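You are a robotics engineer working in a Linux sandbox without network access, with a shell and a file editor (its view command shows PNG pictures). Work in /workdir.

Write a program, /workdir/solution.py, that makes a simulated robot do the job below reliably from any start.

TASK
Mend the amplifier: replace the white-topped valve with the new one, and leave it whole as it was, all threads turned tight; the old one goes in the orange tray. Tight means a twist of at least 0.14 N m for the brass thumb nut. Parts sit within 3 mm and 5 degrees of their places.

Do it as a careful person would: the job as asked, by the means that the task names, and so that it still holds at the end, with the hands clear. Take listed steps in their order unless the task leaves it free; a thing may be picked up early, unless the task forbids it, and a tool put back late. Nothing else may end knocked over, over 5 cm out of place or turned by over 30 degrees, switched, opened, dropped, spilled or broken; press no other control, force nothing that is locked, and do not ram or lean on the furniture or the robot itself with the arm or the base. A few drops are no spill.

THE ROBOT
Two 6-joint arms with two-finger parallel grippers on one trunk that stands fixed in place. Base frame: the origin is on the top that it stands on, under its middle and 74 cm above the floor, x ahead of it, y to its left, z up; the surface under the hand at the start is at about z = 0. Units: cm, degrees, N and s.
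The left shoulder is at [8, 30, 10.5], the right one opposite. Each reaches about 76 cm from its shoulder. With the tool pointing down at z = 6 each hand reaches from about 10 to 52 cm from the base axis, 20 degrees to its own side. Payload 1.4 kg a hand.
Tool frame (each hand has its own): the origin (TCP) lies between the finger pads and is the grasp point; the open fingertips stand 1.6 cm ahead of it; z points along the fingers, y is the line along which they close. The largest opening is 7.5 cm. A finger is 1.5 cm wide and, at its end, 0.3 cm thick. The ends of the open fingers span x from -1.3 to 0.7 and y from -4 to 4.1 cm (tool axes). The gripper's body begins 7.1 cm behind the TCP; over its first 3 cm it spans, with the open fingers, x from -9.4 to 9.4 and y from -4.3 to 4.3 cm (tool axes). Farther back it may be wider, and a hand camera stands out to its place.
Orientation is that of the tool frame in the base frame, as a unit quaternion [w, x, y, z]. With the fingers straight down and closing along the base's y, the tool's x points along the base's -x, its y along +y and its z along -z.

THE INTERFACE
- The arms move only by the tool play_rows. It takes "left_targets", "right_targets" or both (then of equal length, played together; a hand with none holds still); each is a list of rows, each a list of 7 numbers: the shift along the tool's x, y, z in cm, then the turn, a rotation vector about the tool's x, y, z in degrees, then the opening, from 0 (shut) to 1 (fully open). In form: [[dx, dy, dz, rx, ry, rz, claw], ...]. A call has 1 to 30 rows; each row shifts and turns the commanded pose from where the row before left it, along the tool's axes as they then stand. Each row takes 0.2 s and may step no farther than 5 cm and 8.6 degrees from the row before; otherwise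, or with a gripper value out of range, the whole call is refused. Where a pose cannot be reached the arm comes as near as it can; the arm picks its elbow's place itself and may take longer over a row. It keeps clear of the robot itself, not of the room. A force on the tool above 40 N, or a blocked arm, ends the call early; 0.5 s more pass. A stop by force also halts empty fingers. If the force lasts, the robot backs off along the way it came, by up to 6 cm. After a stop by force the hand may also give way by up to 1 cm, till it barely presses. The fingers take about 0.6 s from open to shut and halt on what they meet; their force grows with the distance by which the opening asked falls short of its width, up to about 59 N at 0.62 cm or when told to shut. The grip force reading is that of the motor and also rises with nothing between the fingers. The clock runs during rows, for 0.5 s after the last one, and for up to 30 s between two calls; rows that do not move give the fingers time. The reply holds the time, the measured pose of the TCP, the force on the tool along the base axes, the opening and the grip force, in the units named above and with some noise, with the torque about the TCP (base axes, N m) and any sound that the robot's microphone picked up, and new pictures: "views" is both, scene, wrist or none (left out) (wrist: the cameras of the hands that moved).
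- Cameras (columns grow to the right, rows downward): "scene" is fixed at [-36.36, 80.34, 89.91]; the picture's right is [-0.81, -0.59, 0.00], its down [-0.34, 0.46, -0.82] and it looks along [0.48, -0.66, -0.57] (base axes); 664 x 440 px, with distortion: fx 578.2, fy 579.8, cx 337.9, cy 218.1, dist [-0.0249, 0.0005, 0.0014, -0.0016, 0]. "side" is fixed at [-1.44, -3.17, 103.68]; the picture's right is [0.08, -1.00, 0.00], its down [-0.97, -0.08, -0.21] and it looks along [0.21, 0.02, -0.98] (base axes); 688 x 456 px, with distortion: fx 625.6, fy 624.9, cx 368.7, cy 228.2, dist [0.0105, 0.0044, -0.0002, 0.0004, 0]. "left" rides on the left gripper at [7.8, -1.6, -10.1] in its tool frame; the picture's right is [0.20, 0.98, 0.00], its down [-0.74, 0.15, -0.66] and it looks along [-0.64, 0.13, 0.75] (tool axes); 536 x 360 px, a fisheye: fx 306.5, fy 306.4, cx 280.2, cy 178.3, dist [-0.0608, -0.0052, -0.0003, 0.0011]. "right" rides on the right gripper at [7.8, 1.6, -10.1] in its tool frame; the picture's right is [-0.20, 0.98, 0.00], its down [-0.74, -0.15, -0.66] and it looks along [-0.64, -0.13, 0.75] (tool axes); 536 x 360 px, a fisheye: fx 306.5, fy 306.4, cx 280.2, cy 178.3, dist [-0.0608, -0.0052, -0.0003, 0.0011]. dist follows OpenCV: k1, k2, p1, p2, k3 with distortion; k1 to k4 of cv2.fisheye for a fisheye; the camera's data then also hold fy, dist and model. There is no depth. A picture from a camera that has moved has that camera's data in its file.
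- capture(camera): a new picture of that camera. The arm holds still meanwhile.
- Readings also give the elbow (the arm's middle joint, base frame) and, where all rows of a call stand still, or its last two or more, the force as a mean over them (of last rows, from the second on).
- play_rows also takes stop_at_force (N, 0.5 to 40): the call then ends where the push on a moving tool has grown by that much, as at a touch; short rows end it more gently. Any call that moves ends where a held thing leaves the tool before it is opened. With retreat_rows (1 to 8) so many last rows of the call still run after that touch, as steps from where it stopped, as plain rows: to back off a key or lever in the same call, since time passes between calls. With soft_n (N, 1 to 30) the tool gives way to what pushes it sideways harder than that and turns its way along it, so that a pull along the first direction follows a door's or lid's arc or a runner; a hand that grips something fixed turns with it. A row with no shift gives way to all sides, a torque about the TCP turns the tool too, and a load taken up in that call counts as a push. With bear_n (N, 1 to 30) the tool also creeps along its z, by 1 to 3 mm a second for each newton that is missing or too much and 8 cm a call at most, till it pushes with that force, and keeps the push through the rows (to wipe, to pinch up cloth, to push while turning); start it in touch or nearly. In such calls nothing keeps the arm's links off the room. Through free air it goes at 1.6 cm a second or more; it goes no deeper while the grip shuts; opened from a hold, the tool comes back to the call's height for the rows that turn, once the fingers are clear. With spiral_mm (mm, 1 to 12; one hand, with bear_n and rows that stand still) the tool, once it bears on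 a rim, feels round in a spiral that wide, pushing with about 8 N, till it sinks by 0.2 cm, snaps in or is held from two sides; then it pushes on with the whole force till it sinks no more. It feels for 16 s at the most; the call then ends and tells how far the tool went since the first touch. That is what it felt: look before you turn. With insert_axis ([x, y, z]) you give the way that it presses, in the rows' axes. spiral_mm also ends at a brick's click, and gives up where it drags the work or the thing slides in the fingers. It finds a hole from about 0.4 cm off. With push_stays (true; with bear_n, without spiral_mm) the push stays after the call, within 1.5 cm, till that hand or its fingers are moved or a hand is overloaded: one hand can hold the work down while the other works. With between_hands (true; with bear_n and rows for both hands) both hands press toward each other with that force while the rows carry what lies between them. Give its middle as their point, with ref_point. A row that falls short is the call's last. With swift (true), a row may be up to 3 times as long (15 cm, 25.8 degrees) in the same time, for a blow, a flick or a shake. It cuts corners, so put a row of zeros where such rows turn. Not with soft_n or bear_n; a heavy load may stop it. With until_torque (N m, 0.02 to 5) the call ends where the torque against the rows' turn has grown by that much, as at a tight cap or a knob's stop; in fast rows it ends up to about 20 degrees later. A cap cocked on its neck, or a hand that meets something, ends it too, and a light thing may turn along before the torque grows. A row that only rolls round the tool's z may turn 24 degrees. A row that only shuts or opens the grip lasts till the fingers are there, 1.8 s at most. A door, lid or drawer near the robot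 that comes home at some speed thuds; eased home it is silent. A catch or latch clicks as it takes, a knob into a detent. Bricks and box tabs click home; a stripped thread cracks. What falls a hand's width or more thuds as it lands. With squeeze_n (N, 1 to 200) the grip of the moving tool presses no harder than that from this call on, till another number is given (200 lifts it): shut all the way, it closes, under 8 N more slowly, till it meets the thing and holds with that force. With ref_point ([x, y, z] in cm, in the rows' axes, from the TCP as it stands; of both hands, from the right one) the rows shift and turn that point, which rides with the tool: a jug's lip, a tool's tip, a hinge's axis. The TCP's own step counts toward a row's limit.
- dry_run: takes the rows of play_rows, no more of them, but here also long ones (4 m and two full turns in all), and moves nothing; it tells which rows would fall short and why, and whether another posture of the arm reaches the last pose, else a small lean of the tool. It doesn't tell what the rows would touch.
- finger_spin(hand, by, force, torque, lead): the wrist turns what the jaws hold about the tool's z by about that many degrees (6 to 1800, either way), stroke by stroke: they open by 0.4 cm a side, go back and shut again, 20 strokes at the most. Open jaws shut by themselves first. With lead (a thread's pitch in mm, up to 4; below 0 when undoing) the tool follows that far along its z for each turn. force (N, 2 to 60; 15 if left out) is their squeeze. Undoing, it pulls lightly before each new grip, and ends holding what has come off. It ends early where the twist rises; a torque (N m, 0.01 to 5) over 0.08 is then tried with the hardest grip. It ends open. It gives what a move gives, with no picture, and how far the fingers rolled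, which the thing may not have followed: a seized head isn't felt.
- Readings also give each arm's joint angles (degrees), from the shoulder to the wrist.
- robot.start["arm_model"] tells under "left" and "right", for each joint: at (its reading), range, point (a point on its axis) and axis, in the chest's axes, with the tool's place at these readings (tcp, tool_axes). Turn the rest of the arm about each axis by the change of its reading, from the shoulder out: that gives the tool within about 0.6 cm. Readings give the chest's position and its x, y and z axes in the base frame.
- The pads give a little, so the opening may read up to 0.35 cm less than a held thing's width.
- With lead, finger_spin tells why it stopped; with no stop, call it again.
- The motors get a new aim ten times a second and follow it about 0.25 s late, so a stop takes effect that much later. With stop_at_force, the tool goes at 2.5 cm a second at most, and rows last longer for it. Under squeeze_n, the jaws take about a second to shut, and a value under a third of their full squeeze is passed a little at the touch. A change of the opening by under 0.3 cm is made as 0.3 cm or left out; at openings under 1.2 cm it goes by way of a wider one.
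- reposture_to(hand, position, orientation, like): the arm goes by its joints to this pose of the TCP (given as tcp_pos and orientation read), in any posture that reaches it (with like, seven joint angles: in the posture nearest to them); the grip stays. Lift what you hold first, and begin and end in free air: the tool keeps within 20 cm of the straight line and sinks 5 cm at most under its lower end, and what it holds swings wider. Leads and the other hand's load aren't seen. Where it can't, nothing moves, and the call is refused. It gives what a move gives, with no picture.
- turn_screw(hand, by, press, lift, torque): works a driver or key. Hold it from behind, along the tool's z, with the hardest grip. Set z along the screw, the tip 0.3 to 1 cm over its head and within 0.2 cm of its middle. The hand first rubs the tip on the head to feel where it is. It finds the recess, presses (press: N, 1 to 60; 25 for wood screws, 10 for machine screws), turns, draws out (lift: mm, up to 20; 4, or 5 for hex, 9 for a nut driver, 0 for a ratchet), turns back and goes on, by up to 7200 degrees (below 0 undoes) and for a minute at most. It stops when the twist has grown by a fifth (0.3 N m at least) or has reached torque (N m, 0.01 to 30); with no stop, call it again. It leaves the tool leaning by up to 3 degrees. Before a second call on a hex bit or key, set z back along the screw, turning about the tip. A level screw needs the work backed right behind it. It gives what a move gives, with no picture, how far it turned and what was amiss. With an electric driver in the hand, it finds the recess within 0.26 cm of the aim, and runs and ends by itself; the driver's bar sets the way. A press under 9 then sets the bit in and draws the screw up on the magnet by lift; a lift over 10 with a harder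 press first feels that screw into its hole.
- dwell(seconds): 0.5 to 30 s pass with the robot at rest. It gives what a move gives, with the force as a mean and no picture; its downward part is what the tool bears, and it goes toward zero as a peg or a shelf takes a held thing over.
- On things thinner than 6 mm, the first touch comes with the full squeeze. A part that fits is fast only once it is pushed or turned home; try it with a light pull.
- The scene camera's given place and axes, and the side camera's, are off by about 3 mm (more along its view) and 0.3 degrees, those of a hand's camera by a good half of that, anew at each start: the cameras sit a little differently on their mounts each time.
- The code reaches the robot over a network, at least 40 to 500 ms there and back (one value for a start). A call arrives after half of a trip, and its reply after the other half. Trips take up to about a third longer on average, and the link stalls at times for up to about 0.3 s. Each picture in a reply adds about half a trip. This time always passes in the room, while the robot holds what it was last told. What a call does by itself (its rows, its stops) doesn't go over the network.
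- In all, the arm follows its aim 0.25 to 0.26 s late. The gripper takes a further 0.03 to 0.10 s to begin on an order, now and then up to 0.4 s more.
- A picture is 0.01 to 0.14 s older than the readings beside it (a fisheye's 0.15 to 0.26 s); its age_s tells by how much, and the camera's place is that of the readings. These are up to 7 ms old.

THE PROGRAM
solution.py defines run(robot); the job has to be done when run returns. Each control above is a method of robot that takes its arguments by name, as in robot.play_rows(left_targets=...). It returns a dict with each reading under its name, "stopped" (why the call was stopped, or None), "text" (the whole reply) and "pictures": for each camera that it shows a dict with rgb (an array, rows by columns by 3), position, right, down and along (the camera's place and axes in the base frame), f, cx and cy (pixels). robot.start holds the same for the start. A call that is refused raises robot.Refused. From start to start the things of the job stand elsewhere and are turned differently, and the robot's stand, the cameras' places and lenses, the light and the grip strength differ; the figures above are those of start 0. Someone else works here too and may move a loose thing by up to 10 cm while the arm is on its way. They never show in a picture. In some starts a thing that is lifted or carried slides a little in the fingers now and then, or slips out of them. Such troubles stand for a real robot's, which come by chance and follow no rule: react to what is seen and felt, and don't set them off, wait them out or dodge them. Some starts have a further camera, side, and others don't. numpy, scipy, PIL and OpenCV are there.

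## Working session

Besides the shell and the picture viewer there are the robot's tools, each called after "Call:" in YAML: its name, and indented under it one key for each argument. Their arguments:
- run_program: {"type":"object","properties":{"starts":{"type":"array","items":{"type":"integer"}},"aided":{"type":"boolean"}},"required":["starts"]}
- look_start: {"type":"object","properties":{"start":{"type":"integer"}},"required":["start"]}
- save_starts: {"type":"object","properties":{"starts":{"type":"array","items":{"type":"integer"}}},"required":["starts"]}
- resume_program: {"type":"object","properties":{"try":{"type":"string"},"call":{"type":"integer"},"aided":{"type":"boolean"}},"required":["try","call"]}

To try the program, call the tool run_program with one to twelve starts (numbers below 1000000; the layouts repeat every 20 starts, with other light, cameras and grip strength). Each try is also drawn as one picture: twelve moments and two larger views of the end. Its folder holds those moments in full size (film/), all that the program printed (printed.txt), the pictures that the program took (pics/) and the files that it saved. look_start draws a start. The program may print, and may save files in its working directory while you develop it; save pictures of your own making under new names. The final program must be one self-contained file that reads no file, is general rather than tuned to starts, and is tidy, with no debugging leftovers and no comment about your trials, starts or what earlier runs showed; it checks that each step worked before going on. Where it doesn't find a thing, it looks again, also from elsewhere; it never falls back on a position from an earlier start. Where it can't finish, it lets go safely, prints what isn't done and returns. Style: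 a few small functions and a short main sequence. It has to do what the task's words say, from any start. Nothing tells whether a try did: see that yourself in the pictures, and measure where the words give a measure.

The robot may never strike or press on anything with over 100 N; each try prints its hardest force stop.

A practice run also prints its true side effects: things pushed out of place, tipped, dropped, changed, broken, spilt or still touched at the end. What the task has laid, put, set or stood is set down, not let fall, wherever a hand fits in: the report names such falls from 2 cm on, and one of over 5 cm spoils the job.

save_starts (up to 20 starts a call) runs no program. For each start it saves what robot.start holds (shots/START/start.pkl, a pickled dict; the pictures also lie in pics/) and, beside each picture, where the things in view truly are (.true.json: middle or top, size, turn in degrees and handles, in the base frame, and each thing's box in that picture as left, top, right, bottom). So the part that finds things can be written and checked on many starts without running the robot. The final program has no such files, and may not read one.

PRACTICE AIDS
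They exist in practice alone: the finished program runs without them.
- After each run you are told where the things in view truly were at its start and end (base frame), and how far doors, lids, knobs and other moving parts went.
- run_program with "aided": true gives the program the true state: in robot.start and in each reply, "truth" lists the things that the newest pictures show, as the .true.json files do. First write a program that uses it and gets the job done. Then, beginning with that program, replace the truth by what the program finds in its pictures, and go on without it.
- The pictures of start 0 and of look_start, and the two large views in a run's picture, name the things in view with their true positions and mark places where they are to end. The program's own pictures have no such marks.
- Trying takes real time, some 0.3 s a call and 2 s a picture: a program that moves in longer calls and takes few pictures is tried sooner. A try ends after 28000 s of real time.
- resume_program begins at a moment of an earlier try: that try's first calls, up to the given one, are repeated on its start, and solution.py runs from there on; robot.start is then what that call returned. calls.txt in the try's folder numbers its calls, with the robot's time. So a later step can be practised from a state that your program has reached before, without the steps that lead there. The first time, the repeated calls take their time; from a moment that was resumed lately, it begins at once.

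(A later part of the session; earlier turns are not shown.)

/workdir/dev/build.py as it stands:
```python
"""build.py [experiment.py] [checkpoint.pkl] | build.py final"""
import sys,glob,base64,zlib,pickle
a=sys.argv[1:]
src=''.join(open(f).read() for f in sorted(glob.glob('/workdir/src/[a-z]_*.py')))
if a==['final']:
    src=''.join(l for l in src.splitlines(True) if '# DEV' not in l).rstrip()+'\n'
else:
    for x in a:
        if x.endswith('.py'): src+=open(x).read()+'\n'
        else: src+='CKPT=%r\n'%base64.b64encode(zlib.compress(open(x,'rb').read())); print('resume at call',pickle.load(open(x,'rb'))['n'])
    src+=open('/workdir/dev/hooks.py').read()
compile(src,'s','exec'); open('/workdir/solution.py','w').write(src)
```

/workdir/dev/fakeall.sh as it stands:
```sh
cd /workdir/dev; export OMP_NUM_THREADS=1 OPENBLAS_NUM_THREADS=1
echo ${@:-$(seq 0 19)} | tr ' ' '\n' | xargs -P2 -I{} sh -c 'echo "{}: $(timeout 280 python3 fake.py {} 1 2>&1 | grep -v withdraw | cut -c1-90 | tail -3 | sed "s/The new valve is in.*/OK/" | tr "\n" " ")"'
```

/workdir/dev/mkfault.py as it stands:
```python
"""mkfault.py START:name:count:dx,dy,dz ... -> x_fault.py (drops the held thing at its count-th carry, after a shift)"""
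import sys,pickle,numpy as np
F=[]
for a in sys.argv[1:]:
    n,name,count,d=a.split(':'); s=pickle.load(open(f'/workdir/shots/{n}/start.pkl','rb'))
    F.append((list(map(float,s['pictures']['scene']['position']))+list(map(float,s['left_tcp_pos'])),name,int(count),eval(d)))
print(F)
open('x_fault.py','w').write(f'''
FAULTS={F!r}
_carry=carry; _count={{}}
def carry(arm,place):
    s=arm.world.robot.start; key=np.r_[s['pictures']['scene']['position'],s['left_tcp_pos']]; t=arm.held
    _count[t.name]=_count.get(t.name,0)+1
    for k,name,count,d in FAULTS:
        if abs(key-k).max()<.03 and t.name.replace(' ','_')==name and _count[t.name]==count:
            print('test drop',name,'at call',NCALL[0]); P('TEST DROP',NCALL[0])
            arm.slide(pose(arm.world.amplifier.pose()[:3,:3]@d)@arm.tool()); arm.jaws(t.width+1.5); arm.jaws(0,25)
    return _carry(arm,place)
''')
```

```bash
cd /workdir/dev; python3 build.py; time bash fakeall.sh 2 7
```

```text
2: OK cpu 17 s, memory 273 MB  sim 528 cpu 16 calls 356 
7: OK cpu 17 s, memory 275 MB  sim 533 cpu 16 calls 354 
real	0m17.971s
user	0m32.136s
sys	0m1.400s
```

```bash
cd /workdir/dev; head -3 x_fault.py | cut -c1-1200; cat ../src/g_world.py ../src/e_arm.py
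```

```text
FAULTS=[([-28.31, 51.91, 67.9, 39.84, 29.4, 12.57], 'thumb_nut', 1, (0.3, 0, 0.3)), ([-46.89, -67.17, 102.85, 39.7, 29.47, 11.55], 'thumb_nut', 2, (0, -4, 0.5)), ([-35.08, -73.76, 103.37, 39.68, 29.49, 11.58], 'thumb_nut', 3, (0, 0, 3)), ([-11.12, 64.93, 119.24, 39.73, 29.46, 11.58], 'thumb_nut', 4, (0, 0, 7)), ([-21.45, 45.03, 82.49, 40.0, 29.44, 11.36], 'valve', 1, (0, -1, 0)), ([-23.99, 50.76, 80.92, 39.95, 29.45, 11.55], 'guard', 1, (0, -1, 0)), ([-35.81, 70.4, 108.24, 30.84, 29.47, 11.72], 'new_valve', 1, (0, 0, 0)), ([-19.18, 37.16, 91.56, 39.83, 29.39, 11.57], 'thumb_nut', 1, (0, 1.5, 0.3))]
_carry=carry; _count={}
# ---------------------------------------------------------------- the room

PAD = np.array([-0.2, 0.0, 1.0])
AROUND = np.arange(0, 360, 15)
NUT_GRIP = np.array([0.0, 0.0, 0.95])
FLAT = np.array([1.0, 1.0, 0.0, 0.0, 0.0, 8.0])
ASKEW = np.array([1.0, 1.0, 1.0, 8.0, 8.0, 8.0])
IN_FINGERS = np.array([0.025, 0.01, 0.06, 0.3, 1.0, 0.7])


def grips_at(point, yaws, tilts):
    """Tool poses from above with the pads at a point, the camera towards each yaw and lowered by each tilt."""
    return np.array([pose(point, UP * yaw) @ upside_down(0) @ pose(r=(0, -tilt, 0)) @ pose(-PAD)
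                     for tilt in tilts for yaw in yaws])


def upside_down(height):
    return pose(UP * height, (180, 0, 0))


def lying(radius, middle):
    """The pose of a round thing on its side."""
    return pose(UP * radius, (0, 90, 0)) @ pose(UP * -middle)


class World:
    """The robot, its last reading and what is known of the things around it.

    A thing has `rests`, the poses in which it can lie on the table. One that is handled also has a `seat` on the amplifier,
    the `ends` at which it is fitted, `grips`, its `width` between the fingers, their `squeeze`, the `lift` that frees it
    and `balls` that fill it.
    """

    def __init__(self, robot):
        self.robot, self.reading, self.belief = robot, dict(robot.start), Belief()
        self.things, self.rng = [], np.random.default_rng(0)
        self.amplifier = self.add("amplifier", amplifier_solids(), rests=[pose((0, -3.2, 0))])
        self.tray = self.add("tray", tray_solids(), rests=[turned(angle) for angle in (0, 60, 120)])
        self.holder = self.add("valve holder", holder_solids(), rests=[pose()], round=True)
        along = np.vstack([grips_at((x, 0, abs(tilt) / 100 - 0.7), (0, 180), [tilt]) for x in (0, -6, 6) for tilt in range(-30, 31, 5)])
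        self.guard = self.add("guard", guard_solids(), rests=[pose(UP * GUARD_DEPTH), upside_down(0)], seat=pose(UP * GUARD_Z),
                              width=5.2, squeeze=50, lift=3.3, ends=[(x, 0, 0) for x in STUDS],
                              grips=np.vstack([along, upside_down(-GUARD_DEPTH) @ along]),
                              balls=np.array([(x, y, -0.7, 0.7) for x in np.linspace(-10.5, 10.5, 15) for y in (-2, 2)]))
        nut = dict(rests=[pose(), upside_down(NUT_HEIGHT)] + [turned(a) @ lying(1.03, 0.8) for a in AROUND[::3]],
                   width=2.1, squeeze=25, lift=1.9, ends=[UP * 0], round=True,
                   grips=np.vstack([grips_at(UP * z, AROUND, range(-180, 180, 9)) for z in (0.35, 0.95, 1.15)]),
                   balls=np.array([(0, 0, 0.75, 1.1)]))
        self.nuts = [self.add("thumb nut", nut_solids(), seat=pose((x, 0, GUARD_Z)), **nut) for x in STUDS]
        across = [grips_at(UP * z, AROUND, sign * np.arange(60, 140, 15)) for z in (3, 5.2, 7.3) for sign in (-1, 1)]
        valve = dict(rests=[turned(a) @ lying(1.47, 5.2) for a in (0, 180)], width=2.9, squeeze=25, lift=3.6, ends=[UP * 0], keyed=True,
                     grips=np.vstack([grips_at(UP * 7.3, AROUND, range(4, 47, 6)), *across]),
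                     balls=np.array([(0, 0, 0.9, 1)] + [(0, 0, z, 1.5) for z in (2.4, 3.8, 5.2, 6.7, 8.1)]))
        self.valves = [self.add("valve", valve_solids("glass"), seat=pose((x, 0, SEAT_Z), UP * -90), **valve) for x in SOCKETS]
        self.new, self.old = self.add("new valve", valve_solids("getter"), **valve), None
        self.arms = [Arm(self, "left"), Arm(self, "right")]
        self.hands = [arm.hand for arm in self.arms]
        self.cameras = [Thing(name, [], self.belief) for name in ("scene", "side") if name in robot.start["pictures"]]
        for camera in self.cameras:
            camera.put(camera_pose(robot.start["pictures"][camera.name]), [0.25, 0.25, 0.5, 0.25, 0.25, 0.25])
        self.heights = np.full(GRID[::2, ::2, 0].shape, TALLEST)
        self.clutter = np.full((1, 1, 1), 50.0)

    def add(self, name, solids, **traits):
        self.things.append(Thing(name, solids, self.belief, **traits))
        return self.things[-1]

    def call(self, control, **arguments):
        reply = getattr(self.robot, control)(**arguments)
        self.reading.update(reply)
        for arm in self.arms:
            arm.update()
        self.trace(control, arguments, reply)  # DEV
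        for arm in self.arms:
            arm.check_hold()
        return reply

    def other(self, arm):
        return self.arms[arm is self.arms[0]]

    def placed(self):
        return [thing for thing in self.things if thing.local is not None]

    def scene(self):
        return self.placed() + self.hands

    def assembly(self):
        return [thing for thing in self.placed() if self.amplifier in (thing, thing.parent)]

    def view(self, camera, picture=None):
        picture = picture or self.call("capture", camera=camera.name)["pictures"][camera.name]
        balls = [arm.limbs() if camera is arm.camera else arm.filled()[20:] for arm in self.arms]
        return View(picture, camera, np.vstack([MAST, *balls]) * [1, 1, 1, 0.9])

    def match(self, view, things):
        """Fit things to a view. Returns those that it shows, with the share of outline found; others change nothing.

        A held thing needs a smaller share, since the fingers feel that it is there.
        """
        things, saved = list(dict.fromkeys(things)), self.belief.save()
        while things:
            shares, lengths = np.transpose(fit(view, things, self.scene(), self.belief))
            self.note(view, things, shares, lengths)  # DEV
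            surplus = shares + (lengths < 10) - [0.25 if thing.parent in self.arms else 0.42 for thing in things]
            if surplus.min() > 0:
                view.eye = view.camera.pose()
                return {thing: share for thing, share, length in zip(things, shares, lengths) if length >= 10}
            self.belief.restore(saved)
            things.pop(surplus.argmin())
        return {}

    def doubt(self, thing, much):
        """Allow for a thing having slid in the fingers or on the table."""
        if thing.parent in self.arms:
            thing.loosen(IN_FINGERS * much, thing.parent.tool() @ pose(PAD))
        else:
            (thing.parent or thing).loosen(FLAT * 0.04 * much, pose(thing.middle()))

    def confirm(self, arm, thing):
        """Look at a thing again, together with the amplifier. Returns all that was seen."""
        view, trials = self.view(arm.camera), []
        for loose in {self.amplifier, self.guard} & set(self.assembly()):
            loose.loosen(FLAT * 0.015)
        saved = self.belief.save()
        for much in (0.3, 9):
            self.belief.restore(saved)
            self.doubt(thing, much)
            seen = self.match(view, self.assembly() + [thing])
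            trials.append((seen.get(thing, 0) - 0.015 * much, seen, self.belief.save()))
            if trials[0][0] > 0.85:
                break
        _, seen, saved = max(trials, key=lambda trial: trial[0])
        self.belief.restore(saved)
        if thing not in seen:
            raise Failed(f"the {thing.name} is not where it was")
        return seen

    def chart(self, views):
        """Map all that is neither bare table nor a known thing as clutter."""
        for view in views:
            self.heights = carve(self.heights, view)
        self.heights[self.distance(GRID[::2, ::2] + UP * 1.5, clutter=False) < 1.5] = 0
        free = np.arange(45) >= ndimage.grey_opening(self.heights, 2)[..., None]
        self.clutter = ndimage.distance_transform_edt(free) - 0.5

    def distance(self, points, ignore=(), clutter=True):
        """How far points are from the things and the clutter."""
        flat = points.reshape(-1, 3)
        least = ndimage.map_coordinates(self.clutter, (flat - GRID[0, 0]).T, order=1, mode="nearest") + 50 * (not clutter)
        for thing in self.placed():
            if thing not in ignore:
                local = apply(inv(thing.pose()), flat)
                close = np.flatnonzero(np.einsum("ij,ij->i", local, local) < (norm(thing.corners()).max() + 7) ** 2)
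                for solid in (s for s in thing.solids if s.hard and len(close)):
                    near = close[norm(local[close] - solid.centre) < solid.radius + 7]
                    least[near] = np.minimum(least[near], solid.distance(local[near]))
        return least.reshape(points.shape[:-1])


OPEN = 7.5
FRICTION = np.array([0.3, 0.45, 0.5, 0.45, 0.5, 0.3])
STIFFNESS = np.array([1.45, 1.45, 1.45, 0.155, 0.155, 0.14])
PLAY = np.full(6, 0.15)
REST = np.array([15.0, -20.0, 75.0, 75.0, 90.0, 0.0])
MAST = np.array([(0, 0, 2, 5.4), (0, 0, 7.5, 4.8)] + [(0.5 - 0.36 * h, 0, 7.3 + h, 3.2) for h in range(4, 50, 3)])
PLINTH = np.array([(4, y, -5, 7.5) for y in range(-24, 25, 4)])


def tool_pose(reading, side):
    return pose(reading[side + "_tcp_pos"], Rotation.from_quat(np.roll(reading[side + "_orientation"], -1)).as_matrix())


def camera_pose(picture):
    axes = np.transpose([picture["right"], picture["down"], picture["along"]])
    return pose(picture["position"], Rotation.from_matrix(axes).as_matrix())


def gaps(a, a_radii, b, b_radii):
    """The least gap between two sets of balls."""
    squares = np.sum(a * a, -1)[..., None] + np.sum(b * b, -1)[..., None, :] - 2 * a @ np.swapaxes(b, -1, -2)
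    return (np.sqrt(np.abs(squares)) - a_radii[:, None] - b_radii).min((-1, -2))


class Arm:
    """An arm with its hand and camera. Poses are true ones; joint angles are as the motors read them."""

    def __init__(self, world, side):
        start, belief = world.robot.start, world.belief
        self.world, self.side, self.chain = world, side, Chain(start, side)
        self.offset, self.play = belief.add(np.array([1.2, 1.2, 1.2, 2, 2, 2])), belief.add(PLAY)
        self.foot, self.camera, self.hand = (Thing(name, [], belief) for name in ("foot", side, "hand"))
        self.foot.put(pose(self.chain.points[0]), [0.7, 0.7, 0.5, 0.4, 0.4, 0.1])
        self.camera.put(inv(tool_pose(start, side)) @ camera_pose(start["pictures"][side]), np.full(6, 0.18), self)
        self.hand.put(np.eye(4), parent=self)
        self.command, self.bias, self.opening = tool_pose(start, side), np.zeros(6), OPEN
        self.aim = self.joints = self.chain.solve(self.command)
        self.held, self.adrift = None, False
        self.update()

    def read(self, name):
        return np.asarray(self.world.reading[f"{self.side}_{name}"], float)

    def update(self):
        """Take in a new reading; what was known of the joints' play fades as they move."""
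        before, self.joints = self.joints, self.chain.solve(tool_pose(self.world.reading, self.side))
        self.world.belief.forget(self.play, PLAY, 0.95 * np.exp(-np.abs(self.joints - before).max() / 40))
        self.world.belief.loosen(self.offset, 0.004 * np.sqrt(np.abs(self.joints - before)))
        self.hand.solids = hand_solids(round(float(self.read("gripper_width")), 1))

    def check_hold(self):
        if self.held and self.read("gripper_width") < self.held.width - 0.8:
            thing, self.held, self.adrift = self.held, None, True
            thing.move_to(None, FLAT)
            raise Failed(f"the {thing.name} slipped out of the fingers")

    def blocks(self):
        return [*self.offset, *self.play, *self.foot.block]

    def pose(self, x=None):
        return self.tool(x=x)

    def tool(self, q=None, x=None):
        x = self.world.belief.mean if x is None else x
        q = self.joints if q is None else q
        return self.foot.pose(x) @ inv(self.foot.local) @ self.chain.tool(q + x[self.offset] + x[self.play])

    def solve(self, T):
        x = self.world.belief.mean
        return self.chain.solve(self.foot.local @ inv(self.foot.pose()) @ T) - x[self.offset] - x[self.play]

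    def bulk(self, width=None):
        return hand_balls(self.read("gripper_width") if width is None else width, self.camera.local[1, 3])

    def limbs(self, q=None):
        return np.column_stack(self.chain.balls(self.joints if q is None else q))

    def filled(self, q=None):
        """Balls that fill this arm and its hand; the fingers come first."""
        return np.vstack([np.c_[apply(self.tool(q), self.bulk()[:, :3]), self.bulk()[:, 3] + 0.6], self.limbs(q)])

    def clearance(self, q, balls, ignore, other, table=1):
        """For each posture the least gap from the hand (these balls) and the forearm to the room and the robot."""
        hand, radii = apply(self.tool(q), balls[:, :3]), balls[:, 3]
        limbs, sizes = self.chain.balls(q)
        moving, fixed = (np.concatenate([hand, limbs[:, 9:]], 1), np.r_[radii, sizes[9:]]), np.vstack([MAST, PLINTH, other])
        return np.minimum.reduce([(self.world.distance(moving[0], ignore) - moving[1]).min(1),
                                  (moving[0][..., 2] - moving[1]).min(1) * table,
                                  gaps(hand, radii, limbs[:, :7], sizes[:7]), gaps(*moving, fixed[:, :3], fixed[:, 3])])

    def margin(self, T, width=None, ignore=(), other=None):
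        """For tool poses: the clearance, negative out of reach. The other arm is at rest, or else fills the given balls."""
        other = self.world.other(self).filled(REST) if other is None else other
        q = self.solve(np.reshape(T, (-1, 4, 4)))
        margin = np.minimum(self.chain.room(q) - 1.5, 30) / 2
        reached = np.flatnonzero(margin > 0)
        for some in (reached[k:k + 1000] for k in range(0, len(reached), 1000)):
            margin[some] = np.minimum(margin[some] + 0.2, self.clearance(q[some], self.bulk(width), ignore, other, table=4))
        return margin.reshape(np.shape(T)[:-2])

    def route(self, goal, wanted):
        """Postures that lead to the goal, keeping the wanted clearance away from the ends (RRT-connect)."""
        start, rng = self.joints, np.random.default_rng(0)
        ends, balls, load = np.array([start, goal]), self.bulk(max(self.opening, self.read("gripper_width"))), self.held
        if load:
            balls = np.vstack([balls, np.c_[apply(load.relative(), load.balls[:, :3]), load.balls[:, 3]]])
        clearance = functools.partial(self.clearance, balls=balls, ignore=[load], other=self.world.other(self).filled())
        slack = clearance(ends) - 0.1

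        def free(a, b):
            q = np.linspace(a, b, int(np.abs(b - a).max() / 1.5) + 2)
            needed = np.minimum(wanted, (slack + 0.03 * wanted * np.abs(q[:, None] - ends).max(-1)).min(1))
            return all((clearance(q[k::4]) >= needed[k::4]).all() for k in range(min(4, len(q))))

        def upwards(path):
            new = self.solve(raised(self.tool(path[-1]), 2.5))
            rises = len(path) < 6 and self.chain.room(new) > 0 and norm(new - path[-1]) < 25 and free(path[-1], new)
            return [path] + (upwards(path + [new]) if rises else [])

        trees = [upwards([start]), upwards([goal])]
        for k in range(1200):
            tree, other = trees[k % 2], trees[1 - k % 2]
            path = tree[rng.integers(len(tree))]
            if k:
                step = rng.normal(size=6) * [12, 8, 8, 10, 12, 20] + (REST - path[-1]) * [0, 0.4, 0.6, 0.3, 0.3, 0]
                new = np.clip(path[-1] + step * rng.uniform(0.1, 1.3), self.chain.low + 2, self.chain.high - 2)
                if abs(new[4] - 90) > 70 or not free(path[-1], new):
                    continue
                path = path + [new]
                tree.append(path)
            back = min(other, key=lambda p: norm(p[-1] - path[-1]) * rng.uniform(1, 1.5))
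            if free(path[-1], back[-1]):
                path = (path + back[::-1])[::1 - 2 * (k % 2)]
                short = [0]
                while short[-1] < len(path) - 1:
                    i = short[-1]
                    short.append(next(j for j in range(len(path) - 1, i, -1) if j == i + 1 or free(path[i], path[j])))
                return [path[i] for i in short]
        return None

    def run_rows(self, postures, **options):
        """Send postures as rows, ahead of each joint by its friction. Returns False if the robot ended them early."""
        self.regain_command()
        last, commands = self.joints, []
        ahead = self.chain.solve(self.command) - self.bias - last
        for q in postures:
            ahead = np.clip(ahead + 4 * (q - last), -FRICTION, FRICTION)
            commands.append(q + self.bias + ahead)
            self.aim = last = q
        poses = self.chain.tool(np.clip(commands, self.chain.low, self.chain.high))
        poses = np.vstack([between(a, b, 4.9, 25 if "swift" in options else 8.55) for a, b in zip([self.command, *poses], poses)])
        for first in range(0, len(poses), 30):
            part = poses[first:first + 30]
            steps = inv(np.array([self.command, *part[:-1]])) @ part
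            rows = np.c_[steps[:, :3, 3], rotvec(steps), np.full(len(steps), self.opening / OPEN)]
            reply = self.world.call("play_rows", **{self.side + "_targets": rows.tolist()}, **options)
            self.command = part[-1]
            if reply["stopped"] or "out of reach" in reply["text"]:
                self.aim, self.adrift = self.joints, True
                return False
        return True

    def regain_command(self):
        """After a stop the robot's commanded pose is unknown: set it to the measured one."""
        if self.adrift:
            self.command = tool_pose(self.world.reading, self.side)
            with contextlib.suppress(self.world.robot.Refused):
                self.world.call("reposture_to", hand=self.side, position=self.read("tcp_pos").tolist(),
                                orientation=self.read("orientation").tolist(), like=self.read("joint angles").tolist())
                self.adrift = False

    def travel(self, goal):
        """Go to a posture on a way that is clear of everything."""
        if np.abs(goal - self.joints).max() < 1:
            return
        path = self.route(goal, 2.0) or self.route(goal, 0.8) or self.route(goal, 0.4)
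        if path is None:
            raise Failed(f"no free way for the {self.side} arm")
        dense = np.vstack([np.linspace(a, b, 60) for a, b in zip(path, path[1:])])
        steps = inv(self.tool(dense[:-1])) @ self.tool(dense[1:])
        cost = np.r_[0, np.cumsum(np.maximum(norm(steps[:, :3, 3]) / 2.5, norm(rotvec(steps)) / 8) + 1e-6)]
        n = int(cost[-1]) + 3
        pace = np.cumsum(np.minimum(np.minimum(np.arange(n) + 1, n - np.arange(n)) / 3, 1))
        rows = np.transpose([np.interp(pace / pace[-1] * cost[-1], cost, joint) for joint in dense.T])
        if not self.run_rows([*rows, goal]):
            raise Failed(f"the {self.side} arm was stopped on its way")

    def retreat(self):
        """Draw the hand out of a tight spot by the freest short way, then go to rest."""
        if np.abs(self.joints - REST).max() > 2:
            T = self.tool()
            ways = np.array([between(T, pose(way * 2.5) @ T @ pose(r=(0, -tilt, 0)), 0.51, 9)
                             for way in (UP, -T[:3, 2], T[:3, 0], -T[:3, 0]) for tilt in (0, 10, 20)])
            margins = np.minimum(self.margin(ways, ignore=[self.held], other=self.world.other(self).filled()), 2)
            self.run_rows(self.solve(ways[np.argmax(margins.sum(1) - 0.2 * np.arange(len(ways)))]))
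            self.travel(REST)

    def slide(self, T, step=0.6, **options):
        """Move the tool straight to a pose."""
        postures = self.solve(between(self.tool(), T, step, 4))
        if self.chain.room(postures).min() < -2:
            raise Failed(f"the {self.side} arm does not reach")
        return self.run_rows(postures, **options)

    def settle(self, T, point=(0, 0, 1), within=0.08, tries=6):
        """Bring a point of the tool exactly to where it lies at a nearby pose, learning the joints' sag."""
        for _ in range(tries):
            if not self.slide(T):
                raise Failed(f"the {self.side} arm was stopped")
            miss = apply(self.tool(), point) - apply(T, point)
            if norm(miss * [1, 1, 0.6]) < within:
                break
            self.bias = np.clip(self.bias + 0.5 * (self.aim - self.joints), -1.2, 1.2)
        return miss

    def levers(self, q, point):
        """How far (m) a point of the tool moves along the base axes for a radian of each joint."""
        q = q[..., None, :]
        return ((self.tool(q + np.eye(6) * 0.01) - self.tool(q)) @ [*point, 1])[..., :3] / np.radians(1)

    def side_force(self, T):
        """For tool poses: the sideways force that the soft joints add to each newton of a pull straight up."""
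        levers = self.levers(np.nan_to_num(self.solve(T)), PAD)
        force = np.linalg.pinv(np.swapaxes(levers, -1, -2) / STIFFNESS @ levers)[..., 2]
        return norm(force[..., :2]) / force[..., 2]

    def press(self, T, point, force):
        """Aim at a pose and bear upwards with this force (N) at a point of the tool, allowing for the soft joints."""
        q = self.solve(T)
        return self.run_rows(np.linspace(self.aim, q + force * self.levers(q, point)[:, 2] / STIFFNESS, 4)[1:])

    def jaws(self, opening, squeeze=200):
        self.opening = opening
        self.world.call("play_rows", **{self.side + "_targets": [[0] * 6 + [opening / OPEN]]}, squeeze_n=squeeze)
        return float(self.read("gripper_width"))
```

```bash
cd /workdir/dev; python3 mkfault.py 20:thumb_nut:1:0.3,0,0.3 31:thumb_nut:1:0,1.5,0.3 25:thumb_nut:4:0,0,7 30:guard:2:0,0,9 23:guard:2:0,0,12 34:new_valve:1:0,0,0 >/dev/null; python3 build.py x_fault.py; wc -l ../solution.py
```

```text
1891 ../solution.py
```

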